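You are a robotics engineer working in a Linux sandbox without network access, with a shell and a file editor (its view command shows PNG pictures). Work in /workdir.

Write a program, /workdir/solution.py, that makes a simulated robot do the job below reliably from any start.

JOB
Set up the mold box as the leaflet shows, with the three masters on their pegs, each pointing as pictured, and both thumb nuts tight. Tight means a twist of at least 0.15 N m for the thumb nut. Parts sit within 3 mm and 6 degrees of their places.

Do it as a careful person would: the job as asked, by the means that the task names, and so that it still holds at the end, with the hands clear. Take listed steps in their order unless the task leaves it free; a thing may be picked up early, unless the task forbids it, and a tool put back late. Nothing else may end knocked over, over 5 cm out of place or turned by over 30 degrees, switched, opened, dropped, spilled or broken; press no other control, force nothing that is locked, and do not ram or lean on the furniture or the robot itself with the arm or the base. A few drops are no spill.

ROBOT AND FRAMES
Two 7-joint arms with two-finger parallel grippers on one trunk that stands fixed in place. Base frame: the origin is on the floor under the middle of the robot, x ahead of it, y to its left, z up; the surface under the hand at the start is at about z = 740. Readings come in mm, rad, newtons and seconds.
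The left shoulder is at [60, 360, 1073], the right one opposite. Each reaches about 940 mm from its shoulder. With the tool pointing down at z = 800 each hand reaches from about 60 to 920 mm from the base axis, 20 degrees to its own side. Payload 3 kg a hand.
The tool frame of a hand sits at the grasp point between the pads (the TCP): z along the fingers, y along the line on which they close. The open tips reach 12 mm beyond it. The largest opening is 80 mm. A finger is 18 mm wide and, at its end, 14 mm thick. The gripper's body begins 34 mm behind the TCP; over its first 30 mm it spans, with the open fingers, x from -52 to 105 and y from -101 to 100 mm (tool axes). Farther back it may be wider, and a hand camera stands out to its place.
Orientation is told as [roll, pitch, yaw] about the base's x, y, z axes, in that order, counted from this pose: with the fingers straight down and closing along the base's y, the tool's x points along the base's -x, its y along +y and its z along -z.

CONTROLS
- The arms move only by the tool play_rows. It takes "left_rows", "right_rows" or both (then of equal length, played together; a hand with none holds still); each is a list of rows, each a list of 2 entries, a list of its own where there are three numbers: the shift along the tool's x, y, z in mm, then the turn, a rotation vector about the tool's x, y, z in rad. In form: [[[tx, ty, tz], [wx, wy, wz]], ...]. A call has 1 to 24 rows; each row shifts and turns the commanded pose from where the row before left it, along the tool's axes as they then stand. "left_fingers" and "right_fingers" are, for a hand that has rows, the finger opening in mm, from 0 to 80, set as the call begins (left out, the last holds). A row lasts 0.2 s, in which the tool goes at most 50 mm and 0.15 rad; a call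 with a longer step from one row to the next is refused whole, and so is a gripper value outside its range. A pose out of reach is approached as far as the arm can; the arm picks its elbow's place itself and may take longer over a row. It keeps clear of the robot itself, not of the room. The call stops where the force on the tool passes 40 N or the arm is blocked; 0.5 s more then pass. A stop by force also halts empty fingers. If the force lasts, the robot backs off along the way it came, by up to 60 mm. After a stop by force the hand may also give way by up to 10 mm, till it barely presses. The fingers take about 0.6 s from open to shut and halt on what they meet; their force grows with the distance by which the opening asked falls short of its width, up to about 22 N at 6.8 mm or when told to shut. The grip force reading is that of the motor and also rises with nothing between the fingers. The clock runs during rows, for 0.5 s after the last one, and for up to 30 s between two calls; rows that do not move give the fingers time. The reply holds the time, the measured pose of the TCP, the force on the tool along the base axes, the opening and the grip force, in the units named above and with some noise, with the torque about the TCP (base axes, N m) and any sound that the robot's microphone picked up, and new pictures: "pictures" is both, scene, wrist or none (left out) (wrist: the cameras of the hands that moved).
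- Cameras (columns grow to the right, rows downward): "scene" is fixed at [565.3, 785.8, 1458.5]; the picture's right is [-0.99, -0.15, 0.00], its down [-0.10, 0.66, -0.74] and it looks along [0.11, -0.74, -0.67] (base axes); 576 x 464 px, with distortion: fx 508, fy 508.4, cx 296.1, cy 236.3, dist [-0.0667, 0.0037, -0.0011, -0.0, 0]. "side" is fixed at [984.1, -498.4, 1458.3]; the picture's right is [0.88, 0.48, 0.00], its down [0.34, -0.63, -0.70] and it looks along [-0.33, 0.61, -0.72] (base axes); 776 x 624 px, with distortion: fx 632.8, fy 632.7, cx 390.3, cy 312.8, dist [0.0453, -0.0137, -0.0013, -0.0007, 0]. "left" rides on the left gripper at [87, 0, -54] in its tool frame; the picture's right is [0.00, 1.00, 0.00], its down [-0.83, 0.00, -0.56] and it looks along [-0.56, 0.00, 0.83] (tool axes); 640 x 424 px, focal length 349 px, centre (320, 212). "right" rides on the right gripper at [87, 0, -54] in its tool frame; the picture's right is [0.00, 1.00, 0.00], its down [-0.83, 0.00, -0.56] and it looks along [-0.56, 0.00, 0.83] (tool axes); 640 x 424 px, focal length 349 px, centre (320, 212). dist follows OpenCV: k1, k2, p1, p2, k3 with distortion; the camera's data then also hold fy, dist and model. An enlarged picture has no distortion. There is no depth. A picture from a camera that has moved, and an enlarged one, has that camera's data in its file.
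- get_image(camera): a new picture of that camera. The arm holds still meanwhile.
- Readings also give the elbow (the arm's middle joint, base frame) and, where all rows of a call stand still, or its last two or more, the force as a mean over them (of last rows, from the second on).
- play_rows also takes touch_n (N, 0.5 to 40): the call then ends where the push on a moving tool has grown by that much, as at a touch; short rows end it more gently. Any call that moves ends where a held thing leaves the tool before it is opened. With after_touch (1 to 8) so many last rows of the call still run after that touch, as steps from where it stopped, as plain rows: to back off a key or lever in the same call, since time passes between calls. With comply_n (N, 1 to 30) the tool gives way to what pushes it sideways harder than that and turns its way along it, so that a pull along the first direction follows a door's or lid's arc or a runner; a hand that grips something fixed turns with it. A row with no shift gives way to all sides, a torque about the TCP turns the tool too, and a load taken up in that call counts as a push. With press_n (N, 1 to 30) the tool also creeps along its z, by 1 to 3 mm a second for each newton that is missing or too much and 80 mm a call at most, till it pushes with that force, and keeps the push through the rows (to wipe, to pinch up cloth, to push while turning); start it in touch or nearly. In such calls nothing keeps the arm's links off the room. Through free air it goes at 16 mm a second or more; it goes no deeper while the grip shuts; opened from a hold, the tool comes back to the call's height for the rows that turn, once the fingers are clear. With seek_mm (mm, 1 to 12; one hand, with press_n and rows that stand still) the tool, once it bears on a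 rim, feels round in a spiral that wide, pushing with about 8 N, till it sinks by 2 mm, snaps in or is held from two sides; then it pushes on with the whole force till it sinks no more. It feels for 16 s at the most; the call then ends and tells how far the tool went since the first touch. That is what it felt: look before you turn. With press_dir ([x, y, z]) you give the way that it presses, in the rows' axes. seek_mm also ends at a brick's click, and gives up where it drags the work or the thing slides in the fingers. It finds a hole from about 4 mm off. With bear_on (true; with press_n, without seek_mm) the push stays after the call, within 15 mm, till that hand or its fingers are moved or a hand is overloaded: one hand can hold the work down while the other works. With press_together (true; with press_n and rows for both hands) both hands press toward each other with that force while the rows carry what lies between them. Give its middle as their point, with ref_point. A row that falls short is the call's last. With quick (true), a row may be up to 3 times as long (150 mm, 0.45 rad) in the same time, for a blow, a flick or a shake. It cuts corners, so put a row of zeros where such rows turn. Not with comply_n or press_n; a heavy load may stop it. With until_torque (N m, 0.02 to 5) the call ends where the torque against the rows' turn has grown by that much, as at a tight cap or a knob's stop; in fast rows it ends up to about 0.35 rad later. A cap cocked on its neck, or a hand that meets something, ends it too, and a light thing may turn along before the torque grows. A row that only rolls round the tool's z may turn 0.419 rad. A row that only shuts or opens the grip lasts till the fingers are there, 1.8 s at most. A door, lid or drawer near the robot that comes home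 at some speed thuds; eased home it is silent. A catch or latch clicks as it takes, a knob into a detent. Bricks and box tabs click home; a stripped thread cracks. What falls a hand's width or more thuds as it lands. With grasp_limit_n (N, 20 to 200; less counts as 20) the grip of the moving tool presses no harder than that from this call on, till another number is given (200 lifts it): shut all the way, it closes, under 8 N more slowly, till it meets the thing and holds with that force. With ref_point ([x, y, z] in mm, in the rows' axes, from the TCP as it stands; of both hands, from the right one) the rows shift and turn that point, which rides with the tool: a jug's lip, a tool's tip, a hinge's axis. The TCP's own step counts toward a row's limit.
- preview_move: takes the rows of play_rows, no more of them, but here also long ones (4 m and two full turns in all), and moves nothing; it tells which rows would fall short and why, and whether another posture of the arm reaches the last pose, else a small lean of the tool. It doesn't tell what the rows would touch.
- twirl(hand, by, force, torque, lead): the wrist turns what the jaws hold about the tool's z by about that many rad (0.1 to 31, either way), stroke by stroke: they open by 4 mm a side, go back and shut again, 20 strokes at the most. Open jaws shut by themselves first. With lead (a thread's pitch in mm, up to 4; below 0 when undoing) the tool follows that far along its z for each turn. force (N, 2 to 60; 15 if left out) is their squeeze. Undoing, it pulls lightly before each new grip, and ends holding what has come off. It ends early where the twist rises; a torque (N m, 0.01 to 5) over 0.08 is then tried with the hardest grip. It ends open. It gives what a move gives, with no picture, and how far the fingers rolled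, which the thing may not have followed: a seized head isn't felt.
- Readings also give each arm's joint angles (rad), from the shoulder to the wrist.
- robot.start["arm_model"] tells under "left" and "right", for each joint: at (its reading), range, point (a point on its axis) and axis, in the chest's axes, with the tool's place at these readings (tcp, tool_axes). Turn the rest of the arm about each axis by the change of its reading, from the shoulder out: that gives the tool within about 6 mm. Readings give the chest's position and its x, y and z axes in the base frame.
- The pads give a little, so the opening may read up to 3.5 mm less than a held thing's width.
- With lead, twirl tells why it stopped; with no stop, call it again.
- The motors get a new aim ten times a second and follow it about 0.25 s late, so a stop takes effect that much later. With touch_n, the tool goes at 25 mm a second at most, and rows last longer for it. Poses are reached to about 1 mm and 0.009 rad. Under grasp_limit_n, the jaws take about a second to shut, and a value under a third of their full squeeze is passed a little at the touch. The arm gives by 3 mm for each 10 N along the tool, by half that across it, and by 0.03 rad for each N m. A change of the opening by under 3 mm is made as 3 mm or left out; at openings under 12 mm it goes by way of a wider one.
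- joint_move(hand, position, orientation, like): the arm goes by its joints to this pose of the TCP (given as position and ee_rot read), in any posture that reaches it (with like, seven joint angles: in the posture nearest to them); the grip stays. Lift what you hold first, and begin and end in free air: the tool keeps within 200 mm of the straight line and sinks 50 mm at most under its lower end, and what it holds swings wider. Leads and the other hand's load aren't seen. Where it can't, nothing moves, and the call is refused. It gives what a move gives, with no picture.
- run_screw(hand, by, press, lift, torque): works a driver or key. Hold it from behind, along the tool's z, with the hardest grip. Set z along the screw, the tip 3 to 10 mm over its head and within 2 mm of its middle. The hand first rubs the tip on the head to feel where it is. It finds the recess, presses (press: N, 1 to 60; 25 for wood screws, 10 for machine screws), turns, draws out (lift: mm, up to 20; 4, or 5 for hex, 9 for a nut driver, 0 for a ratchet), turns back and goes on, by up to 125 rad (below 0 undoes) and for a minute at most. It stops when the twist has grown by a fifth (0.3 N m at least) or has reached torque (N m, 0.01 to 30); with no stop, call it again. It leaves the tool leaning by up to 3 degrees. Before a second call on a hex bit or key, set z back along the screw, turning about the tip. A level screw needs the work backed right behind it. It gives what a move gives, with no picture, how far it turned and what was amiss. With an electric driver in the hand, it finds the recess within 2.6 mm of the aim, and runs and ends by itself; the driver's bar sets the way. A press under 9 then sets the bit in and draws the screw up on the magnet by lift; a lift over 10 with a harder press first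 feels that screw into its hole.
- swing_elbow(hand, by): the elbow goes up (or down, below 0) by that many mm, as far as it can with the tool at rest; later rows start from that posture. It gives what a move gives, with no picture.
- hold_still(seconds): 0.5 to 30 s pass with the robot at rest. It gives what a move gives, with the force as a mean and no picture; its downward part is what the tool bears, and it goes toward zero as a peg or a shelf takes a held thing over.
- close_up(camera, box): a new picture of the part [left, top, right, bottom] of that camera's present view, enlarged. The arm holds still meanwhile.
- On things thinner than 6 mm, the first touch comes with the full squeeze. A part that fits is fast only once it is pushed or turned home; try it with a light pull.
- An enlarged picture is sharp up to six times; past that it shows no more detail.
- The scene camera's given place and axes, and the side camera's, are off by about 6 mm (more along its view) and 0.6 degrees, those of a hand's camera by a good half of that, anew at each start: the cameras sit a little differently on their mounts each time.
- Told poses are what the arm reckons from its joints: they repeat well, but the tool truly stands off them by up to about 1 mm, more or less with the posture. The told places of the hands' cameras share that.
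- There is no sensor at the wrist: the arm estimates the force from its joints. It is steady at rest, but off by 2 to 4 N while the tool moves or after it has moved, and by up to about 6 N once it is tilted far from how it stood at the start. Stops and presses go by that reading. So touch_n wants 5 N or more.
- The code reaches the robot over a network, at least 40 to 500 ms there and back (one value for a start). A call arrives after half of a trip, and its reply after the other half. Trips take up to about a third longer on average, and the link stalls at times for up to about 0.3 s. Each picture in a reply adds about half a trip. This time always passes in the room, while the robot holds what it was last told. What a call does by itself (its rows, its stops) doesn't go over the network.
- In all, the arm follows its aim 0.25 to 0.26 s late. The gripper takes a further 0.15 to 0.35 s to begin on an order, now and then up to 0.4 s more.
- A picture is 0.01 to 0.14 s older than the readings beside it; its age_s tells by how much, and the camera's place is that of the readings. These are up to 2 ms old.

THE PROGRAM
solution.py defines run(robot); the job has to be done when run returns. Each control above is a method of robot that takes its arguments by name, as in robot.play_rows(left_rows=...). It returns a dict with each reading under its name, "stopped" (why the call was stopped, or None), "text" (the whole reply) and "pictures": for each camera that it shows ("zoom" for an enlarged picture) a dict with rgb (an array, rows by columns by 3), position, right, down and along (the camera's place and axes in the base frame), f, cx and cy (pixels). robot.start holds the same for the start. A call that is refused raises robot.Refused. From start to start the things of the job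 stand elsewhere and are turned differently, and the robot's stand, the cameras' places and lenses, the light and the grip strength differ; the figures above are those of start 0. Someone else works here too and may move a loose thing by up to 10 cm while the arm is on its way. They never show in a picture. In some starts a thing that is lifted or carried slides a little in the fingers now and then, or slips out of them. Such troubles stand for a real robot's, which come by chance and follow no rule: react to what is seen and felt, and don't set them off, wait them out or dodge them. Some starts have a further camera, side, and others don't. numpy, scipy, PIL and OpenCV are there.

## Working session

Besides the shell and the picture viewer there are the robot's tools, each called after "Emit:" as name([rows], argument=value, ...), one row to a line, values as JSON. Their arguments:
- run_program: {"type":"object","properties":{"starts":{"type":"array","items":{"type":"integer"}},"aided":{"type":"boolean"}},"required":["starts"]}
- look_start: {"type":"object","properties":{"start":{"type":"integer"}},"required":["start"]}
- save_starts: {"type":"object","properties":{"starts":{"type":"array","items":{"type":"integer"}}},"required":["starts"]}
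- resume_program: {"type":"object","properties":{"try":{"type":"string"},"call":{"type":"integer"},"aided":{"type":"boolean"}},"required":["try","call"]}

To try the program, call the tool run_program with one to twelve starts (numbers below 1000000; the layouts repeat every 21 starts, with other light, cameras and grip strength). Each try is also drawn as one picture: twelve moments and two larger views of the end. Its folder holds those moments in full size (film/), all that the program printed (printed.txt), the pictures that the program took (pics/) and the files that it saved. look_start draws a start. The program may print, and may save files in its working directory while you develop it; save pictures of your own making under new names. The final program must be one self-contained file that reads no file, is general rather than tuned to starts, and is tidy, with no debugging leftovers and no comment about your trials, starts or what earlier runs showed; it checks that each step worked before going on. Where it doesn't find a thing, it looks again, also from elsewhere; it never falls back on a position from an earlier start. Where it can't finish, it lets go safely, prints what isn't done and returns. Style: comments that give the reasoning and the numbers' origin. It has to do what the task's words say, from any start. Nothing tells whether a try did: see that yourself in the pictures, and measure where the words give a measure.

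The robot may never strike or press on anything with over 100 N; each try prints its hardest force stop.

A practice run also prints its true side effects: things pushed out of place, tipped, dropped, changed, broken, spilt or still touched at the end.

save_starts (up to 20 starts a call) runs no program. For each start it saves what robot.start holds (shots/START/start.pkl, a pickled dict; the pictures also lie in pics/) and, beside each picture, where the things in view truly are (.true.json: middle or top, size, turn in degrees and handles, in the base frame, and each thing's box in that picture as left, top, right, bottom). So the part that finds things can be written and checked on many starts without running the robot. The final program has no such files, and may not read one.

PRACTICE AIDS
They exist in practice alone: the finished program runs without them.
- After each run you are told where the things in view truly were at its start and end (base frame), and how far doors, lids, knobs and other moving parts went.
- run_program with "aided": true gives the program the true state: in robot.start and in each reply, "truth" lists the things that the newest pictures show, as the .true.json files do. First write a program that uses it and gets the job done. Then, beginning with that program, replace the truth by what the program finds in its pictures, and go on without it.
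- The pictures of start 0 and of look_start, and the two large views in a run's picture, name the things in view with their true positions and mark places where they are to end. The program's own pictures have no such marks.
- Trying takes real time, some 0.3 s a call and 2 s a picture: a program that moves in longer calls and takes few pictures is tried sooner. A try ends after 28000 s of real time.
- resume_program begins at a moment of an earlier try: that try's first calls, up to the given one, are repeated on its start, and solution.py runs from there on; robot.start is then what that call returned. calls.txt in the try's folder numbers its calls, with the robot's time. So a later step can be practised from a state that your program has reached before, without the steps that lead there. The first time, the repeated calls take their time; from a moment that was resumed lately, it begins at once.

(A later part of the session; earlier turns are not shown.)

```bash
cd /workdir && sed -n 780,1290p solution.py
```

```text
def difference(place, reference):
    change = inverse(reference) @ place
    return np.r_[change[:3, 3], turn_of(change[:3, :3])]


def stiffness(mm, degrees):
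    """A prior's weights, from the spreads expected along and about a pose's axes."""
    return np.diag(np.r_[np.ones(3) * mm, np.ones(3) * degrees * DEG] ** -2.0)


def carried_over(prior, place):
    """A prior in one frame's axes, for a thing that has this pose in that frame."""
    axes = place[:3, :3]
    change = np.block([[axes, np.cross(place[:3, 3], axes.T).T], [np.zeros((3, 3)), axes]])
    return change.T @ prior @ change


class Fit:
    """A pose with the share of the expected edges that were found: its support.

    For a coloured part that counts the silhouette, and `detail` the lines within.
    """

    def __init__(self, place, support=0.0, detail=0.0, count=0, weights=None):
        self.place, self.support, self.detail = place, support, detail
        self.count, self.weights = count, weights

    @property
    def score(self):
        return self.support + 0.4 * self.detail


def fit(shape, place, views, prior, reaches=(4, 1.5, 0.8), others=(), anchor=None):
    """Refines the pose, held to `anchor` (else to where it starts) by the prior."""
    anchor = place if anchor is None else anchor
    result = Fit(place)
    for reach in reaches:
        found = [find_edges(shape, place, v, list(others) + fingers_in(v), reach) for v in views]
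        found = [f for f in found if f is not None]
        if not found:
            return Fit(place)
        points, across, kind, offsets, strength, grain = map(np.concatenate, zip(*found))
        across = across @ place[:3, :3]
        # A seventh unknown lets the silhouette be some 0.2 mm too wide or narrow all round,
        # as blur and sheen make it; else that would be taken for distance.
        slopes = np.c_[across, np.cross(apply(inverse(place), points), across), kind > 0]
        held = block_diag(prior, 0.2 ** -2)
        # An edge is good to half a pixel and the model to 0.1 mm; neighbours err
        # alike, so that many points count as no more than about 60.
        noise = np.hypot(0.5 * grain, 0.1)
        trust = np.where(kind == 0, 0.5, 1) * min(1, 60 / len(points))
        off_anchor, change = np.r_[difference(place, anchor), 0], np.zeros(7)
        for width in np.geomspace(0.7 * reach, 0.2 * reach, 8):
            spread = np.maximum(width, 1.5 * noise)[:, None]
            miss = offsets - (slopes @ change)[:, None]
            share = strength * np.exp(-0.5 * (miss / spread) ** 2)
            share /= share.sum(1, keepdims=True) + 0.15
            weight = trust / np.maximum(noise, 0.25 * width) ** 2
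            weights = slopes.T @ (slopes * (weight * share.sum(1))[:, None])
            pull = slopes.T @ (weight * np.sum(share * offsets, 1))
            change = np.linalg.solve(weights + held, pull - held @ off_anchor)
        place = nudged(place, change)
        miss = np.abs(offsets - (slopes[:, :6] @ change[:6])[:, None])
        hit = np.max(np.minimum(2 * strength, 1) * (miss < 0.25 + 2 * noise[:, None]), 1)
        counted = kind > 0 if shape.colour and np.any(kind > 0) else kind < 2
        result = Fit(place, hit[counted].mean(), hit[~counted].sum() / (np.sum(~counted) + 5),
                     int(counted.sum()), weights[:6, :6])
    return result


# ---------------------------------------------------------------------------
# Finding things without knowing where they are
# ---------------------------------------------------------------------------

# The work area as a grid seen from above: rows run along x, columns along y.
AREA_LOW, AREA_HIGH, CELL = np.array([380.0, -640.0]), np.array([1120.0, 720.0]), 2.0
GRID = np.stack(np.meshgrid(*[np.arange(a, b, CELL) for a, b in zip(AREA_LOW, AREA_HIGH)],
                            indexing="ij"), -1)


def fill(image, pixels, value):
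    hull = cv2.convexHull(np.round(np.clip(pixels, -2e4, 2e4) * 16).astype(np.int32))
    cv2.fillConvexPoly(image, hull, value, cv2.LINE_8, 4)


def covered(view, things, margin=2):
    """The pixels that the fingers and these (shape, pose) pairs take up."""
    mask = np.zeros(view.rgb.shape[:2], np.uint8)
    for shape, place in list(things) + fingers_in(view):
        for prism in shape.prisms:
            pixels, depth = view.project(apply(place, prism.corners))
            if np.any(depth > 1):
                fill(mask, pixels, 1)
    return cv2.dilate(mask, np.ones((2 * margin + 1,) * 2, np.uint8)) > 0


def from_above(views, colours, z, skip=()):
    """Per colour, its mean likeness over the views at each cell, at that height."""
    points = np.dstack([GRID, np.full(GRID.shape[:2], z)])
    sums, count = np.zeros((len(colours),) + GRID.shape[:2], np.float32), 0
    for view in views:
        pixels, depth = view.project(points)
        seen = view.shows(pixels) & (depth > 20)
        seen &= sample(covered(view, skip).astype(np.float32), pixels) < 0.5
        count = count + seen
        for total, colour in zip(sums, colours):
            total += seen * sample(likeness(view, colour), pixels)
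    return sums / np.maximum(count, 1).astype(np.float32)


def best_patches(chart, inside, around, yaws, count=1):
    """Poses (on the table) at which the outline `inside` has most of the chart and the
    rest of the outline `around` least. The best comes first; they lie well apart."""
    chart = cv2.resize(chart, None, fx=0.5, fy=0.5, interpolation=cv2.INTER_AREA)
    half = int(np.linalg.norm(around, axis=1).max() / (2 * CELL)) + 1
    scores = []
    for yaw in yaws:
        stencil = np.zeros((2 * half + 1,) * 2, np.float32)
        for outline, value in ((around, -1), (inside, 1)):
            fill(stencil, (outline @ about_z(yaw)[:2, :2].T)[:, ::-1] / (2 * CELL) + half, value)
        stencil /= np.where(stencil > 0, np.sum(stencil > 0), np.sum(stencil < 0))
        scores.append(cv2.filter2D(chart, -1, stencil, borderType=cv2.BORDER_CONSTANT))
    scores, places = np.array(scores), []
    for _ in range(count):
        k, i, j = np.unravel_index(np.argmax(scores), scores.shape)
        places.append(pose((*(GRID[2 * i, 2 * j] + CELL / 2), TABLE_Z), about_z(yaws[k])))
        scores[:, max(i - half // 2, 0):i + half // 2, max(j - half // 2, 0):j + half // 2] = -1
    return places


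def outline_planes(view, colour, level, near, radius, skip):
    """Planes through the camera that touch the patch of this colour about `near`.

    Rows are a normal (outward) and its distance from the origin. Where the
    patch meets something that may hide the rest of it, it gives none.
    """
    hidden = covered(view, skip)
    hidden[:2], hidden[-2:], hidden[:, :2], hidden[:, -2:] = True, True, True, True
    centre, depth = view.project(near)
    span = radius * view.f / max(depth, 1)
    rows, columns = np.ogrid[:hidden.shape[0], :hidden.shape[1]]
    away = np.hypot(columns - centre[0], rows - centre[1]) / span
    mask = ((likeness(view, colour) > level) & ~hidden & (away < 1.8)).astype(np.uint8)
    # Opening takes away threads of shadow, about 2 mm wide, that join it to other patches.
    size = max(2, round(2 * view.f / max(depth, 100)))
    labels = cv2.connectedComponents(cv2.morphologyEx(mask, cv2.MORPH_OPEN, np.ones((size, size))))[1]
    votes = np.bincount(labels.ravel(), np.exp(-2 * away ** 2).ravel())
    if len(votes) < 2 or depth < 20:
        return np.zeros((0, 4))
    patch = cv2.dilate((labels == 1 + np.argmax(votes[1:])).astype(np.uint8), np.ones((3, 3))) & mask
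    pixels = np.argwhere(patch)[:, ::-1]
    doubtful = cv2.dilate((hidden | (away >= 1.8)).astype(np.uint8), np.ones((5, 5)))
    planes = []
    for way in arc(1, count=24):
        touch = pixels[np.argmax(pixels @ way)]
        if not doubtful[touch[1], touch[0]]:
            line = touch + 0.5 * way + np.outer((1, -1), (-way[1], way[0]))
            normal = unit(np.cross(*view.rays(line)))
            planes.append(np.r_[normal, normal @ view.camera[:3, 3]])
    return np.reshape(planes, (-1, 4))


def all_attitudes():
    """Rotations about 18 degrees apart: 125 ways up, spread as on a sunflower, by 20 turns."""
    k = np.arange(124)
    up, around = 1 - k / 61.5, k * 2.39996
    ups = np.c_[np.sqrt(1 - up ** 2) * np.cos(around), np.sqrt(1 - up ** 2) * np.sin(around), up]
    return np.array([swing((0, 0, 1), u) @ about_z(a) for u in ups for a in np.arange(20) * 18 * DEG])


ATTITUDES = all_attitudes()


def poses_within(kind, planes, count=5):
    """The poses, unlike each other, in which the part best touches all the planes."""
    normals, distances = planes[:, :3], planes[:, 3]
    corners = (kind.corners - kind.middle).astype(np.float32)
    turned = (normals @ ATTITUDES).astype(np.float32)
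    gaps = distances - (turned @ corners.T).max(2)
    shifts = gaps @ np.linalg.pinv(normals).T
    misfit = np.abs(gaps - shifts @ normals.T).mean(1)
    # Parts mostly lie the right way up, so those attitudes are always tried.
    tried = np.r_[np.argsort(misfit)[:40], np.argsort(misfit[:20])[:6]]
    results = []
    for axes, shift in zip(ATTITUDES[tried], shifts[tried]):
        for width in (8, 4, 2, 2, 1, 1, 1):
            levers = corners[np.argmax(normals @ axes @ corners.T, 1)] @ axes.T
            miss = distances - np.sum(normals * (levers + shift), 1)
            slopes = np.c_[normals, np.cross(levers, normals)]
            weighted = slopes.T / (1 + (miss / width) ** 2)
            change = np.linalg.solve(weighted @ slopes + np.diag([.01] * 3 + [10] * 3), weighted @ miss)
            axes, shift = turn(change[3:]) @ axes, shift + change[:3]
        place = pose(shift - axes @ kind.middle, axes)
        sunk = max(0, TABLE_Z - 2 - apply(place, kind.corners)[:, 2].min())
        results.append((np.minimum(np.abs(miss), 3).mean() + 0.2 * sunk, place))
    places = []
    for _, place in sorted(results, key=lambda result: result[0]):
        if len(places) < count and all(unlike(kind, place, other) > 3 for other in places):
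            places.append(place)
    return places


def unlike(kind, a, b):
    """How far the part's corners at one pose are from its corners at the other, at the most."""
    gaps = apply(a, kind.corners)[:, None] - apply(b, kind.corners)
    return np.linalg.norm(gaps, axis=2).min(1).max()


def marking_strength(kind, place, views, others=()):
    """How clearly a master's socket shows, or None where it faces away."""
    scores = []
    for view in views:
        # At a grazing view the rim can't be told from the face's own edges.
        facing = unit(place[:3, 3] - view.camera[:3, 3]) @ place[:3, 2]
        found = find_edges(kind, place, view, list(others) + fingers_in(view), 1.0)
        if facing > 0.35 and found is not None and np.sum(found[2] < 0) > 12:
            offsets, strength, grain = (x[found[2] < 0] for x in found[3:])
            spread = 0.25 + 0.5 * grain[:, None]
            scores.append(np.max(strength * np.exp(-0.5 * (offsets / spread) ** 2), 1).mean())
    return max(scores, default=None)


def right_way_round(kind, place, views, others=()):
    """Of the poses that differ only in the socket, the one that the pictures bear out.

    A socket that shows nowhere is on the side that faces away, or else down."""
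    def score(p):
        strength = marking_strength(kind, p, views, others)
        return (0.3 if strength is None else strength) + 0.02 * p[2, 2]
    return max((place @ t for t in kind.looks), key=score) if kind in MASTERS else place


def nut_merit(result, views):
    """A nut's score, with how well its dark bore lies where the fit has it. Its outline is much the
    same either way up, but on the boss's side the bore's mouth stands 5 mm farther out."""
    place, shares = result.place, []
    for view in views:
        face = 14 * (place[:3, 2] @ (view.camera[:3, 3] - place[:3, 3]) > 0)
        bore, ring = (sample(view.rgb, view.project(apply(place, at_height(points, face)))[0][None])[0].max(1)
                      for points in (np.r_[arc(1), arc(2), arc(2.6)], arc(5.5)))
        shares.append(np.mean(bore < 0.6 * np.median(ring)) - np.mean(ring < 0.6 * np.median(ring)))
    return result.score + 0.25 * np.mean(shares)


def look_alikes(kind, things):
    """Those of the things whose colour could pass for this kind's."""
    return [(shape, place) for shape, place in things if shape is LEAFLET or shape.colour == kind.colour]


def overturned(kind, place):
    """The pose in which the part's bulk is where it is, but the other way up."""
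    height = {NUT: 19, BAR: 9.5, SHORT_WALL: WALL_HEIGHT, LONG_WALL: WALL_HEIGHT}[kind]
    return place @ pose((0, 0, height), turn((math.pi, 0, 0)))


def identify(kinds, near, views, others, guess=None):
    """Which of these kinds (of one colour) lies about `near`, and its fitted pose."""
    colour, radius = kinds[0].colour, kinds[0].radius
    skip, relief = look_alikes(kinds[0], others), Relief(others)
    found = [(kinds[0], Fit(guess))]

    def attempt(kind, start, reaches=(2.5, 1.2, 0.8)):
        result = fit(kind, start, views, stiffness(3, 8), reaches, others)
        found.append((kind, at_rest(kind, result, views, relief, others)))
        found.sort(key=lambda item: -item[1].score)
        return result.place

    if guess is not None:
        attempt(kinds[0], guess, (4, 2, 1))
    for level in (0.55, 0.8, 0.25):
        if found[0][1].support > 0.9:
            break
        planes = [outline_planes(view, colour, level, near, radius, skip) for view in views]
        for kind in kinds if sum(len(p) >= 8 for p in planes) >= 2 else ():
            for start in poses_within(kind, np.concatenate(planes)):
                attempt(kind, start)
    kind, best = found[0]
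    if best.support > 0 and kind in MASTERS:
        best.place = right_way_round(kind, best.place, views, others)
    elif best.support > 0:
        for height in (0, -5, 5) if kind is NUT else (0,):
            attempt(kind, raised(overturned(kind, best.place), height))
    if found[0][0] is NUT:
        return max((item for item in found if item[0] is NUT), key=lambda item: nut_merit(item[1], views))
    return found[0]


# ---------------------------------------------------------------------------
# What is known of the table
# ---------------------------------------------------------------------------

FLAT = stiffness((8, 8, 0.01), (0.01, 0.01, 4))  # a thing that stands on a known level
# Starting points for the fit of a base that is only roughly known.
ROUND_ABOUT = [pose((x, y, 0), about_z(a * DEG)) for x in (0, -8, 8) for y in (0, -8, 8) for a in (0, -7, 7)]


def find_base(views, box=BASE, within=True):
    """The base's pose from scratch; the orange triangle tells its front from its back."""
    chart = within * from_above(views, ["dark"] if box is BASE else ["dark", "teal"], BASE_TOP).sum(0)
    results = [fit(box, raised(place, BASE_TOP - TABLE_Z) @ way, views, FLAT, (10, 6, 4))
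               for place in best_patches(chart, rectangle(-102, 102, -68, 68),
                                         rectangle(-118, 118, -84, 84), np.arange(0, 180, 4) * DEG, 3)
               for way in ([np.eye(4)] if box is BASE else ROUND_ABOUT)]
    place = max(results, key=lambda result: result.support * result.count / (result.count + 100)).place
    spots = at_height(TRIANGLE.mean(0) + np.mgrid[-8:9, -8:9].reshape(2, -1).T, 0)

    def orange(p):
        return sum(sample(likeness(v, "orange"), v.project(apply(p, spots))[0][None]).sum()
                   for v in views if v.shows(v.project(apply(p, spots))[0]).all())
    return max((place, place @ HALF_TURN), key=orange)


def find_pads(views):
    """Where one hand's pictures show its own pads, as a fitted pose in its tool frame."""
    view = copy.copy(views[0])
    view.rgb = np.median([v.rgb for v in views], 0)
    view.camera, view.opening = inverse(view.tool) @ view.camera, None
    lines, inward = pad_lines(views[0].opening)
    shifts = np.mgrid[-12:13, -12:13, -12:13].reshape(3, -1).T
    light = np.log(view.rgb.mean(2) + 5)
    outer, inner = (sample(light, view.project(shifts[:, None] + lines.edges[:, :3] + k * inward)[0])
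                    for k in (-0.8, 0.8))
    start = pose(shifts[np.argmax(np.sum(outer - inner, 1))])
    return fit(lines, start, [view], stiffness(3, 0.02), (1.2, 0.8, 0.5))


def calibrate(arms, views, base):
    """Finds how the hand cameras truly sit, and with that the base's pose.

    The pads, always in view, fix where a camera is. The base, flat and the same
    from every side, fixes how it is turned. The views are corrected in place.
    """
    names = [arm.name for arm in arms]

    def sighting(name, camera, result, true, mm, degrees):
        scatter = np.linalg.inv(result.weights + 1e-6 * np.eye(6)) + np.linalg.inv(stiffness(mm, degrees))
        return (6 * names.index(name), camera, inverse(camera) @ result.place, true,
                np.linalg.cholesky(np.linalg.inv(scatter)).T)

    def residuals(x, sightings):
        # The brief gives the mounts as off by some 4 mm and 0.35 degrees.
        out = [x[:12] / np.tile([4, 4, 4, 0.35 * DEG, 0.35 * DEG, 0.35 * DEG], 2)]
        for k, camera, seen, true, root in sightings:
            true = nudged(base, (x[12], x[13], 0, 0, 0, x[14])) if true is None else true
            out.append(root @ difference(true, nudged(camera, x[k:k + 6]) @ seen))
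        return np.concatenate(out)

    for reaches in ((10, 6, 3, 1.5, 0.8), (2, 1, 0.6)):
        sightings = []
        for arm in arms:
            own = [view for view in views if view.hand == arm.name]
            pads = find_pads(own)
            if pads.support > 0.6:
                sightings.append(sighting(arm.name, arm.mount, pads, np.eye(4), 0.1, 5))
            for view in own:
                result = fit(BASE, base, [view], stiffness(10, 1), reaches)
                if result.support > 0.7 and result.count > 150:
                    # Beside the edges' noise, the told tool pose errs by some 0.7 mm.
                    sightings.append(sighting(arm.name, view.camera, result, None, 0.7, 0.15))
        x = least_squares(residuals, np.zeros(15), args=(sightings,), loss="soft_l1",
                          x_scale=[1, 1, 1, .005, .005, .005] * 2 + [1, 1, .005]).x
        base = nudged(base, (x[12], x[13], 0, 0, 0, x[14]))
        for k, arm in enumerate(arms):
            arm.mount = nudged(arm.mount, x[6 * k:6 * k + 6])
        for view in views:
            view.camera = view.tool @ arms[names.index(view.hand)].mount
    return base


def find_flat(shape, starts, views):
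    """The best fit of a thing that stands on the table, from these rough poses."""
    return max((fit(shape, start, views, FLAT, (6, 3, 1.5)) for start in starts),
               key=lambda result: result.support)


def drawing_map(view, leaflet):
    """The homography from the base's x and y to the picture, by the corners of the base as it is drawn."""
    corners = rectangle(-102, 102, -68, 68).astype(np.float32)
    expected = view.project(apply(leaflet @ DRAWING, at_height(DRAWING_SCALE * corners, 0)))[0]
    # The print is about a third as bright as the paper.
    light = cv2.blur(view.rgb.max(2), (3, 3))
    dark = cv2.morphologyEx((light < 0.62 * np.percentile(light, 85)).astype(np.uint8), cv2.MORPH_OPEN, np.ones((3, 3)))
    for outline in cv2.findContours(dark, cv2.RETR_LIST, cv2.CHAIN_APPROX_SIMPLE)[0]:
        found = cv2.approxPolyDP(cv2.convexHull(outline), 12, True)[:, 0].astype(np.float32)
        distances = np.linalg.norm(expected[:, None] - found, axis=2)
        if len(found) == 4 and distances.min(1).max() < 0.2 * np.linalg.norm(expected[0] - expected[2]):
            return cv2.getPerspectiveTransform(corners, found[np.argmin(distances, 1)])
    raise Trouble("the leaflet's drawing is not in view")


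def read_drawing(view, leaflet):
    """Each master's seat on the base as the leaflet's drawing from above has it."""
    mapping, front = drawing_map(view, leaflet), np.eye(4)
    slips = np.mgrid[-3:4, -3:4].reshape(2, -1, 1).transpose(1, 2, 0) / 2  # up to 1.5 mm each way

    def mean(image, points, seat):
        drawn = apply(front @ seat, at_height((points + slips).reshape(-1, 2), 0))[:, :2]
        return sample(image, cv2.perspectiveTransform(drawn.reshape(len(slips), -1, 2), mapping)).mean(1)

    def clear_best(options, score):
        scores = [np.max(score(option)) for option in options]
        if sorted(scores)[-2] > 0.75 * max(scores) - 0.01:
            raise Trouble("the leaflet's drawing is not clear")
        return options[np.argmax(scores)]

    # The triangle tells which way round the base is drawn.
    core = (TRIANGLE + 2 * TRIANGLE.mean(0)) / 3
    front = clear_best([np.eye(4), HALF_TURN], lambda way: mean(likeness(view, "orange"), core, way))
    seats, light = {}, view.rgb.max(2) / view.table.max()
    for kind in MASTERS:
        # Colour tells the peg. It blurs more than brightness, which tells the way it points.
        peg = clear_best([pose((k * PEG_PITCH, 0, 0)) for k in (-1, 0, 1)],
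                         lambda seat: mean(likeness(view, kind.colour), arc(4), seat))
        rim, ways = along_outline(kind.prisms[0].outline, 1.0)
        outward = ways[:, ::-1] * (1, -1)
        seats[kind] = clear_best([peg @ pose(axes=about_z(q * math.pi / 2)) for q in range(4)],
                                 lambda seat: mean(light, rim - 1.6 * outward, seat)
                                 - mean(light, rim + 0.3 * outward, seat))
    return seats


def nearest_views(views, point, count=3):
    """The views that show the point largest, clear of the picture's edge and the fingers."""
    def distance(view):
        pixels, depth = view.project(point)
        clear = view.shows(pixels, 15) and not covered(view, [], 15)[tuple(pixels.astype(int)[::-1])]
        return depth / view.f + (0 if clear else 100)
    return sorted(views, key=distance)[:count]


class Part:
    def __init__(self, kind, place, score=math.inf):
        self.kind, self.place, self.score = kind, place, score

    @property
    def middle(self):
        return apply(self.place, self.kind.middle)


def upright_wall(part):
    return part.kind in WALLS and tilt(part.place) < 20 * DEG


class Scene:
    """The fixtures, the base, the parts that lie about and those that sit in the box."""

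    def __init__(self, views, base):
        self.base, self.base_lost, self.seated, self.last_seen = base, False, [], {}
        table, wood, white = from_above(views, ["table", "wood", "white"], TABLE_Z + 6)
        rows = cv2.blur(table.mean(1)[:, None], (1, 3))[:, 0]
        self.table_edge = GRID[np.argmax(rows[4:110] - rows[:106]) + 2, 0, 0]
        wood[GRID[..., 0] < self.table_edge] = 0
        near_square = np.arange(-8, 9, 2) * DEG
        woods = best_patches(wood, rectangle(-105, 105, -98, 98), rectangle(-125, 125, -118, 118),
                             near_square, 2)
        woods = [[place @ pose((0, v, 0)) for v in (-8, 0, 8)] for place in woods]
        # The rack is the one under the long walls.
        teal = from_above(views, ["teal"], TABLE_Z + 40)[0]
        woods.sort(key=lambda starts: teal[np.abs(GRID - starts[1][:2, 3]).max(2) < 105].sum())
        self.board, self.rack = (find_flat(shape, starts, views).place
                                 for shape, starts in zip((BOARD, RACK), woods))
        white[GRID[..., 0] < self.table_edge + 100] = 0
        feet = best_patches(white, rectangle(-210, 210, 0, 20), rectangle(-240, 240, -20, 20),
                            np.arange(-120, -59, 1.5) * DEG, 2)
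        self.leaflet = find_flat(LEAFLET, [foot @ pose((u, v, 0)) for foot in feet
                                           for u in (-5, 5) for v in (-8, 0, 8)], views).place
        self.loose = self.racked()

    def racked(self):
        """The walls as they would stand in the rack's slots."""
        return [Part(WALLS[k % 2], self.rack @ pose((x, 0, 5), about_z(math.pi / 2))) for k, x in enumerate(RACK_SLOTS)]

    def things(self, without=None):
        """All that is known to stand on the table, as (shape, pose) pairs."""
        return ([(BASE, self.base), (RACK, self.rack), (BOARD, self.board), (LEAFLET, self.leaflet)]
                + [(kind, self.base @ seat) for kind, seat in self.seated]
                + [(part.kind, part.place) for part in self.loose if part is not without])

    def box(self):
        """The base with what is seated on it, as one shape. The walls' edges count too, but only
        once all four are in: till they interlock, each can lean by 5 degrees."""
        if not self.seated:
            return BASE
        box = copy.copy(BASE)
        carried = [(kind, Prism(p.outline, p.z0, p.z1, seat @ p.frame))
                   for kind, seat in self.seated for p in kind.prisms]
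        box.prisms = BASE.prisms + [prism for _, prism in carried]
        walls = [prism.edges(6) for kind, prism in carried if kind in WALLS]
        box.edges = np.concatenate([BASE.edges] + (walls if len(walls) == 4 else []))
        return box

    def lying(self, kind):
        """The loose parts of this kind to choose from; one that lies on the base has to go first."""
        parts = [part for part in self.loose if part.kind is kind]
        return [part for part in parts
                if np.all(np.abs(apply(inverse(self.base), part.middle)[:2]) < (110, 76))] or parts

    def missing(self, kind, least=0):
        """How many of this kind are neither seated nor seen lying about with this score."""
        return ((1 if kind in MASTERS else 2) - sum(other is kind for other, _ in self.seated)
                - sum(part.kind is kind and part.score > least for part in self.loose))

    def forget(self, part):
        self.loose.remove(part)
        self.last_seen[part.kind] = part.middle

    def shown(self, kind, place, views, others):
        """The share of the part's visible outline that has its colour just inside, or None."""
        values = []
        for view in views:
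            points, _, across, sort = kind.seen_edges(place, view, others + fingers_in(view))
```

```bash
cd /workdir && sed -n 1290,1720p solution.py
```

```text
            points, _, across, sort = kind.seen_edges(place, view, others + fingers_in(view))
            pixels = view.project((points - 2 * across)[sort > 0])[0]
            if len(pixels) > 15:
                values.append(sample(likeness(view, kind.colour), pixels[None])[0])
        return np.concatenate(values).mean() if values else None

    def plausible(self, kind, place, views, part=None):
        """Whether the kind's colour shows at this pose. The base's dark edge can pass for
        a bar, but that would lie in the base."""
        x, y, z = apply(inverse(self.base) @ place, kind.points).T
        if kind is BAR and np.mean((np.abs(x) < 99) & (np.abs(y) < 65) & (z < -3)) > 0.1:
            return False
        return (self.shown(kind, place, views, self.things(part)) or 0) > 0.4

    def update(self, views, families):
        """Forgets parts of these families that are gone from their places, and finds new ones."""
        for kinds in families:
            for part in [part for part in self.loose if part.kind in kinds]:
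                share = self.shown(part.kind, part.place, views, self.things(part))
                if share is not None and share < 0.3:
                    self.forget(part)
            for near, guess in self.leads(kinds, views):
                close = nearest_views(views, near)
                kind, result = identify(kinds, near, close, self.things(), guess)
                if result.support > 0.55 and self.plausible(kind, result.place, close):
                    self.loose.append(Part(kind, result.place, result.score))
                    if self.missing(kind) < 0:
                        self.loose.remove(min((part for part in self.loose if part.kind is kind),
                                              key=lambda part: part.score))

    def leads(self, kinds, views):
        """Yields points at which there may be a new part, each with a guess at its pose or None."""
        # A wall that has dropped back into its slot is seen edge on, and hardly makes a patch.
        for part in self.racked():
            if part.kind in kinds and all(np.linalg.norm(part.middle - known.middle) > 25 for known in self.loose):
                yield part.middle, part.place
        # A part lies on the table or a board, or else on top of something taller.
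        for heights in (np.full(GRID.shape[:2], TABLE_Z + 14), Relief(self.things()).under(GRID, 8) + 10):
            yield from ((near, None) for near in self.patches(kinds, views, heights))

    def patches(self, kinds, views, heights):
        """Middles of the patches of the kinds' colour, at these heights, that no known thing accounts for."""
        skip, found = look_alikes(kinds[0], self.things()), []
        chart = from_above(views, [kinds[0].colour], heights, skip)[0]
        chart[GRID[..., 0] < self.table_edge + 4] = 0
        chart[apply(inverse(self.leaflet), at_height(GRID.reshape(-1, 2), 0))[:, 1].reshape(chart.shape) > 120] = 0
        mask = cv2.morphologyEx((chart > 0.4).astype(np.uint8), cv2.MORPH_OPEN, np.ones((3, 3)))
        count, labels = cv2.connectedComponents(mask)
        # In mm^2, a patch is from a sixth (of a wall: its edge) to four times the part's face.
        face = np.prod(np.sort(np.ptp(kinds[0].corners, axis=0))[1:])
        for cells in (labels == k for k in range(1, count)):
            if min(0.15 * face, 300) < cells.sum() * CELL ** 2 < 4 * face:
                found.append(np.r_[GRID[cells].mean(0), heights[cells].mean() - 2])
        return found


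FAMILIES = ((HEART,), (DROP,), (STAR, NUT), (BAR,), (SHORT_WALL,), (LONG_WALL,))


# ---------------------------------------------------------------------------
# Planning: what the hand would touch, and which grips work at both ends
# ---------------------------------------------------------------------------


# The hand as boxes in the tool's frame, from the brief and from the other hand's pictures:
# ranges of x, |y| and z, and 1 where y counts from half the opening.
HAND_BOXES = np.array([
    (-9, 9, 0, 14.2, -13, 12, 1), (-10, 10, 7, 20, -21, -13, 1), (-10.5, 10.5, 11, 26, -33, -21, 1),  # finger
    (-20, 20, 0, 101, -65, -33, 0), (-30, 30, 0, 101, -100, -65, 0),  # body
    (-52, -28, 0, 17, -80, -45, 0),  # plug
    (74, 110, 0, 15, -80, -47, 0), (30, 74, 0, 8, -80, -68, 0),  # camera and its stalk
    (-55, 55, 0, 55, -135, -100, 0), (-90, 90, 0, 90, -200, -135, 0)], np.float32)  # wrist


def hand_points():
    """Points on the boxes' fronts and sides for shut fingers, and the side to which opening moves each."""
    rows = []
    for x0, x1, y0, y1, z0, z1, finger in HAND_BOXES:
        gap = 4 if z1 > 0 else 6 if z1 > -50 else 15 if z1 > -90 else 30
        xs, ys, zs = (np.linspace(a, b, 1 + math.ceil(abs(b - a) / step))
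                      for a, b, step in ((x0, x1, gap), (y0, y1, gap), (z1, z0, max(gap, 8))))
        rows += [(x, side * y, z, side * finger) for side in (1, -1) for x in xs for y in ys for z in zs
                 if z == z1 or x in (x0, x1) or y == y1 or (finger and y == y0)]
    rows = np.array(rows, np.float32)
    return rows[:, :3], rows[:, 3]


HAND, HAND_SIDES = hand_points()
# The underside of the wrist's housing, about the middle of joint 6.
WRIST_UNDERSIDE = at_height(np.mgrid[-45:46:18, -45:46:18].reshape(2, -1).T, -55)


def hand_at(tool, opening):
    return apply(tool, HAND + np.outer(HAND_SIDES, (0, opening / 2, 0)))


def hand_gap(tools, openings, points):
    """For each tool pose, how near its hand comes to any of the points."""
    tools = np.reshape(tools, (-1, 4, 4)).astype(np.float32)
    x, y, z = np.moveaxis((points.astype(np.float32) - tools[:, None, :3, 3]) @ tools[:, :3, :3], -1, 0)
    gaps = []
    for x0, x1, y0, y1, z0, z1, finger in HAND_BOXES:
        out = np.abs(y) - finger * np.reshape(openings, (-1, 1)).astype(np.float32) / 2
        gaps.append(np.max([x0 - x, x - x1, y0 - out, out - y1, z0 - z, z - z1], 0).min(1))
    return np.min(gaps, 0)


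class Relief:
    """The height of whatever stands at each square millimetre of the work area."""

    def __init__(self, things):
        self.heights = np.full((AREA_HIGH - AREA_LOW).astype(int), TABLE_Z, np.float32)
        slabs = []
        for shape, place in things:
            if shape is LEAFLET:
                slabs += [apply(place, at_height(rectangle(-211, 211, v, 200), 5 + (v + 4) * 1.73))
                          for v in range(-2, 150, 4)]
            elif not isinstance(shape, Kind):
                slabs += [apply(place, prism.corners) for prism in shape.prisms]
        layers = [(slab[:, 2].max(), slab) for slab in slabs]
        for shape, place in things:
            if isinstance(shape, Kind):
                # A part may lie aslant, so it is drawn as contours 2 mm apart.
                points = apply(place, shape.points)
                layers += [(z, points[points[:, 2] > z - 2.1])
                           for z in np.arange(points[:, 2].max(), points[:, 2].min(), -2)]
        for z, points in sorted(layers, key=lambda layer: layer[0]):
            fill(self.heights, (points[:, :2] - AREA_LOW)[:, ::-1], float(z))
        self.widened = {}

    def under(self, points, margin):
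        """The greatest height within `margin` mm of each point."""
        if margin not in self.widened:
            disc = cv2.getStructuringElement(cv2.MORPH_ELLIPSE, (2 * margin + 1,) * 2)
            self.widened[margin] = cv2.dilate(self.heights, disc)
        cells = np.clip(points[..., :2] - AREA_LOW + 0.5, 0, AREA_HIGH - AREA_LOW - 1).astype(int)
        return self.widened[margin][cells[..., 0], cells[..., 1]]

    def headroom(self, tools, openings, margin, load=None):
        """For each tool pose, how far hand and load could sink before they touch."""
        tools = np.reshape(tools, (-1, 4, 4)).astype(np.float32)
        points, sides = HAND, HAND_SIDES
        if load is not None:
            points, sides = np.r_[points, load], np.r_[sides, np.zeros(len(load))]
        spread = np.reshape(openings, (-1, 1, 1)) / 2 * sides[:, None] * tools[:, None, :3, 1]
        points = points @ tools[:, :3, :3].transpose(0, 2, 1) + tools[:, None, :3, 3] + spread
        return np.min(points[..., 2] - self.under(points, margin), 1)


def at_rest(kind, result, views, relief, others):
    """The fit made to agree with what the part lies on.

    Nearly level over one flat top, it lies flat on that. Else it has at least to touch
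    something, and a pose that floats or is sunk in loses support.
    """
    place = result.place
    axis = np.argmax(np.abs(place[2, :3]))
    up = place[:3, axis] * np.sign(place[2, axis])
    if apply(place, kind.corners)[:, 2].min() < TABLE_Z - 10:
        return Fit(place)
    if kind in WALLS and axis == 2:
        return result  # upright, it is in a slot
    middle = apply(place, kind.middle)
    flat = pose(middle, swing(up, (0, 0, 1))) @ shifted(place, -middle)
    points = apply(flat, kind.points)
    ground = relief.under(points, 0)
    if up[2] > math.cos(14 * DEG) and np.ptp(ground) < 1 and (axis == 2 or kind in WALLS + (BAR,)):
        flat = raised(flat, ground.max() - points[:, 2].min())
        level = carried_over(stiffness((3, 3, 0.3), (0.05, 0.05, 8)), pose(axes=flat[:3, :3]))
        return fit(kind, flat, views, level, (2, 1), others)
    points = apply(place, kind.points)
    sunk = np.percentile(relief.under(points, 0) - points[:, 2], 90)
    afloat = np.min(points[:, 2] - relief.under(points, 2))
    return Fit(raised(place, np.clip(sunk, 0, 2)),
               result.support - 0.04 * np.clip(max(sunk, afloat) - 1.5, 0, 5), result.detail, result.count)


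def reach_cost(arm, tools):
    """Infinite out of reach. It rises near full stretch and the wrist's stops, across the
    body, and round the poses at which this arm has failed before."""
    stretch, twist, bend, _ = arm.posture(tools)
    twist = np.minimum(twist - arm.twist_range[0], arm.twist_range[1] - twist)
    across = np.maximum(0, -arm.side * tools[..., 1, 3] - 50)
    cost = (np.maximum(0, 35 - stretch) / 25 + np.maximum(0, 0.7 - twist) * 2
            + np.maximum(0, 0.05 - bend) * 6 + across / 150)
    for failed in arm.shunned:
        alike = np.sum(tools[..., :3, :3] * failed[:3, :3], (-2, -1)) > 1 + 2 * math.cos(20 * DEG)
        cost = cost + 3 * (alike & (np.linalg.norm(tools[..., :2, 3] - failed[:2, 3], axis=-1) < 35))
    return np.where((stretch > 8) & (twist > 0.1) & (bend > -0.25), cost, np.inf)


def pose_cost(arm, relief, tools, widths, spares):
    """The cost of having the hand at each pose round a part, and the opening to use.

    The fingers get the first of the `spares` (mm beyond the part's width) that has room.
    """
    cost = reach_cost(arm, tools) + np.where(tools[:, 2, 2] < -0.6, 0, np.inf)
    best, openings = np.full(len(tools), np.inf), np.zeros(len(tools))
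    some = np.flatnonzero(np.isfinite(cost))
    wrists = arm.posture(tools[some])[3][:, None] + WRIST_UNDERSIDE
    some = some[np.all(wrists[..., 2] > relief.under(wrists, 10), 1)]
    some = some[relief.headroom(tools[some], widths[some], 1) > -0.5] if len(some) else some
    for k, spare in enumerate(spares if len(some) else ()):
        # Under 12 mm the gripper would go by way of a wider opening.
        opening = np.clip(widths[some] + spare, 13, 80)
        tight, easy = (relief.headroom(tools[some], opening, margin) for margin in (1, 4))
        # The arm yields 3 mm to 10 N, so half a millimetre too deep is only a light touch.
        here = cost[some] + 0.4 * k + np.select([easy > 2.5, easy > 0.9, tight > 0.9, tight > -0.5],
                                                [0, 0.4, 1.5, 3], np.inf)
        openings[some] = np.where(here < best[some], opening, openings[some])
        best[some] = np.minimum(best[some], here)
    return best, openings


def seating_cost(arm, relief, kind, grips, widths, targets):
    """For each grip: the least cost of setting the part at a target, which one, and the opening."""
    # A nut is started by turning it about the tool's axis, so that has to be the nut's.
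    apt = (grips[:, 2, 2] < -math.cos(4 * DEG)) | (kind is not NUT)
    costs, openings = np.full((2, len(targets), len(grips)), np.inf)
    for k, target in enumerate(targets if apt.any() else ()):
        costs[k, apt], openings[k, apt] = pose_cost(arm, relief, target @ grips[apt], widths[apt], (12, 7))
        if kind is NUT:  # the wrist needs room for that half turn
            costs[k, apt] += np.maximum(0, arm.twist_range[0] + 3.5 - arm.posture(target @ grips[apt])[1])
    which, every = np.argmin(costs, 0), np.arange(len(grips))
    return costs[which, every], which, openings[which, every]


def askew(kind):
    """Turns away from a true grip, with their cost, that bring a far part within reach.

    The closing pads swing a part round on the table. Rolled, they hold it cocked, which
    a nut's narrow rim bears only a little.
    """
    rolls = (0, -5, 5, -11, 11) if kind in WALLS else (0, -7, 7) if kind is NUT else (0, -7, 7, -15, 15)
    yaws = (0, -15, 15, -30, 30) if kind is BAR else (0, -10, 10, -20, 20) if kind in MASTERS else (0,)
    return [(roll * DEG, yaw * DEG, 1.5 * bool(roll or yaw) + abs(roll) / 8 + abs(yaw) / 20)
            for roll in rolls for yaw in yaws]


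Grasp = collections.namedtuple("Grasp", "cost arm part grip width tool opening")


def grasps(arm, relief, part, holds, skews=((0, 0, 0),), later=0.0):
    """The ways in which the arm can take the part by these holds; `later` is what each will cost after."""
    (grips, widths, own_costs), found = holds, []
    for roll, yaw, extra in skews:
        tools = part.place @ grips
        # The fingertips stay where they are: a wall that they drew aside would wedge in its slot.
        pivots = tools[:, :3] @ (0, 0, 9, 1)
        rolls = Rotation.from_rotvec(roll * unit(np.cross(tools[:, :3, 1], (0, 0, 1)))).as_matrix()
        changes = about_z(yaw) @ rolls
        tools[:, :3, 3] = pivots + np.einsum("kij,kj->ki", changes, tools[:, :3, 3] - pivots)
        tools[:, :3, :3] = changes @ tools[:, :3, :3]
        costs, openings = pose_cost(arm, relief, tools, widths / math.cos(yaw) + 30 * math.tan(abs(yaw)), (20, 13, 8))
        costs += own_costs + later + extra
        found += [Grasp(costs[k], arm, part, grips[k], widths[k], tools[k], openings[k])
                  for k in np.flatnonzero(np.isfinite(costs))]
    return found


def rough_holds(part):
    """Holds from above at any angle, for a fallen part that none of its own fits where it lies.
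    They only serve to get it out into the open; the narrowest and deepest are the steadiest."""
    kind, length = part.kind, np.ptp(part.kind.corners[:, 0])
    centres = apply(part.place, [kind.middle + (k * length, 0, 0)
                                 for k in ((0, -0.2, 0.2, -0.4, 0.4) if length > 50 else (0,))])
    ways = [(inverse(part.place) @ pose(centre + (0, 0, up), tool_axes(yaw * DEG, lean * DEG)), up / 8 + abs(lean) / 24)
            for centre in centres for up in range(0, 25, 4) for yaw in range(0, 360, 12) for lean in (0, 20, -20, -32, -42)]
    grips, costs = (np.array(column) for column in zip(*ways))
    deep = [np.any((np.abs(x) < 6) & (z < 7)) for x, _, z in (apply(inverse(grip), kind.points).T for grip in grips)]
    grips, widths, costs = kind.centred(grips[deep], costs[deep])
    free = (widths > 4.5) & (widths < 62) & (hand_gap(grips, widths + 4, kind.points) > 1)
    return grips[free], widths[free], (costs + widths / 6)[free]


def viewpoint(arm, relief, point, yaw, distance, opening=80, load=None):
    """A tool pose, as near to this yaw and distance as can be, whose camera looks at the point."""
    tools, costs = [], []
    for off in np.arange(-180, 180, 15) * DEG:
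        for lean in np.arange(-36, 25, 12) * DEG:
            axes = tool_axes(yaw + off, lean)
            camera = pose(axes=axes) @ CAMERA_NOMINAL
            for farther in (0, 40, 90, 160, 260):
                tools.append(pose(point - (distance + farther) * camera[:3, 2] - camera[:3, 3], axes))
                costs.append(2 * abs(off) + 2 * abs(lean) + farther / 60)
    tools = np.array(tools)
    costs = costs + reach_cost(arm, tools)
    # Nearer than 330 mm to the trunk's axis the arm is in its own way.
    costs[tools[:, 0, 3] < 330] = np.inf
    for k in np.argsort(costs):
        if np.isfinite(costs[k]) and relief.headroom(tools[k], opening, 8, load)[0] > 20:
            return tools[k]
    return None


def shared_grips(kind, grip, width, costs, count):
    """Of the kind's grips with finite costs, the cheapest that a second hand can take
    while a first has this one: their indices, and their costs with the room counted in."""
    first = [hand_at(grip @ pose((0, 0, -back)), width + spare) for back, spare in ((0, 0), (0, 12), (20, 12))]
    obstacles, found = np.concatenate(first + [kind.points[::2]]), []
    order = np.argsort(costs)[:np.sum(np.isfinite(costs))]
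    for some in np.array_split(order, 1 + len(order) // 60):
        gaps = hand_gap(kind.grips[some], kind.widths[some], first[0]) if len(some) else []
        for k, gap in zip(some, gaps):
            if gap > 2.5:
                coming = np.array([kind.grips[k] @ pose((0, 0, -back)) for back in (0, 20, 45)])
                gap = min(gap, hand_gap(coming, kind.widths[k] + 14, obstacles).min())
                if gap > 2.5:
                    found.append((costs[k] + 6 / gap, k))
        if len(found) >= count:
            break
    return sorted(found)[:count]


def meeting(giver, taker, relief, kind, grips):
    """The cost and pose of the best way to hold the part in the air between the two hands,
    each of which comes from its own side and not from below."""
    places = np.tile(np.eye(4), (len(ATTITUDES), 1, 1))
    places[:, :3, :3], places[:, :3, 3] = ATTITUDES, (560, 0, 930) - ATTITUDES @ kind.middle
    costs = 0
    for arm, grip in zip((giver, taker), grips):
        tools = places @ grip
        ahead, outward, up = tools[:, 0, 2], arm.side * tools[:, 1, 2], tools[:, 2, 2]
        costs = costs + reach_cost(arm, tools) + 2 * outward + 3 * up + 2 * np.maximum(0, -ahead)
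        costs[(up > 0.15) | (outward > 0.3)] = np.inf
    for k in np.argsort(costs)[:20]:
        if relief.headroom(places[k] @ np.array(grips), 60, 10, None).min() > 10:
            return costs[k], places[k]
    return np.inf, None


def dragged(base, stud, way, length):
    """The base's poses, 4 mm apart, as the stud at this x is pulled along a line.

    It swings in behind the stud: friction acts as on a mass with a radius of gyration of 65 mm."""
    poses = []
    for _ in range(round(length / 4)):
        lever = stud * base[:3, 0]
        point = base[:3, 3] + lever + 4 * way
        axes = about_z(4 * np.cross(lever, way)[2] / (65 ** 2 + stud ** 2)) @ base[:3, :3]
        base = pose(point - stud * axes[:, 0], axes)
        poses.append(base)
    return np.array(poses)


# ---------------------------------------------------------------------------
# Moving about and looking
# ---------------------------------------------------------------------------


def yaw_of(tool):
    return heading(tool[:3, :3] @ DOWN)


def bearing(arm, point):
    return math.atan2(*(point[:2] - arm.shoulder[:2])[::-1])


def load_points(arm):
    return arm.load and apply(arm.load.place, arm.load.kind.points[::3])


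def fingers_of(arm):
    return [(Shape(finger_prisms(arm.opening), 30), arm.at)]


class Looker:
    """Moves the hands clear of all that is known, and keeps that knowledge up to date."""

    def __init__(self, robot):
        self.robot, self.scene = robot, None
        self.arms = [Arm(robot, "left"), Arm(robot, "right")]

    def other(self, arm):
        return self.arms[arm is self.arms[0]]

    def nearest_arm(self, point):
        return min(self.arms, key=lambda arm: np.linalg.norm(point - arm.shoulder))

    def relief(self, without=None, to_come=()):
        return Relief(self.scene.things(without) + list(to_come) if self.scene else [])

    def check(self, arm, stop):
        """Raises Trouble if a move was stopped or the fingers have shut on nothing."""
        if arm.load and arm.opening < 2:
            self.lose(arm)
        if stop:
            raise Trouble(f"the {arm.name} arm stopped: {stop}")

    def lose(self, arm):
        load, arm.load = arm.load, None
        self.scene.last_seen[load.kind] = apply(arm.at, load.middle) * (1, 1, 0) + (0, 0, BASE_TOP)
        raise Trouble(f"the {load.kind.name} slipped out of the fingers")

    def travel(self, arm, goal, fingers=None):
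        """Takes the hand to the goal; an arm whose posture has drifted first sets that right."""
        arm.raise_elbow()
        if arm.drift > 1.1:
            self.park(arm)
        self.check(arm, arm.play(self.route(arm, goal, fingers), fingers))

    def route(self, arm, goal, fingers=None):
        """Poses straight to the goal if there is room, else up, across and down."""
        relief, ends = self.relief(), [arm.aim, goal]
        while True:
            way = np.array(ends[:1] + arm.path(*ends, 7))
            room = relief.headroom(way, max(arm.opening, fingers or 0), 10, load_points(arm)).min()
            level = min(end[2, 3] for end in ends) + 10
            if room > 12 or level > 1100:
                break
            ends = [raised(end, max(0, level - end[2, 3])) for end in ends]
        poses, last = [], arm.aim
        for end, step in zip(ends + [goal], (20, 20 if arm.load else 45, 20)):
            if apart(last, end) > (0, 1e-3):
                poses += arm.path(last, end, step) + [end]  # the pause keeps the corner sharp
                last = end
        return poses

    def use(self, arm):
        """Takes the other hand out of this one's way."""
        self.park(self.other(arm))

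    def park(self, arm):
        """Takes the hand up and aside, where it has the room to get back its posture of rest."""
        position = [380, 400 * arm.side, 1070]
        home = pose(position, DOWN)
        if apart(arm.at, home)[0] < 20:
            return
        arm.raise_elbow()
        stop = arm.play(self.route(arm, home))
        if stop:  # a move by the joints may sink 50 mm
```

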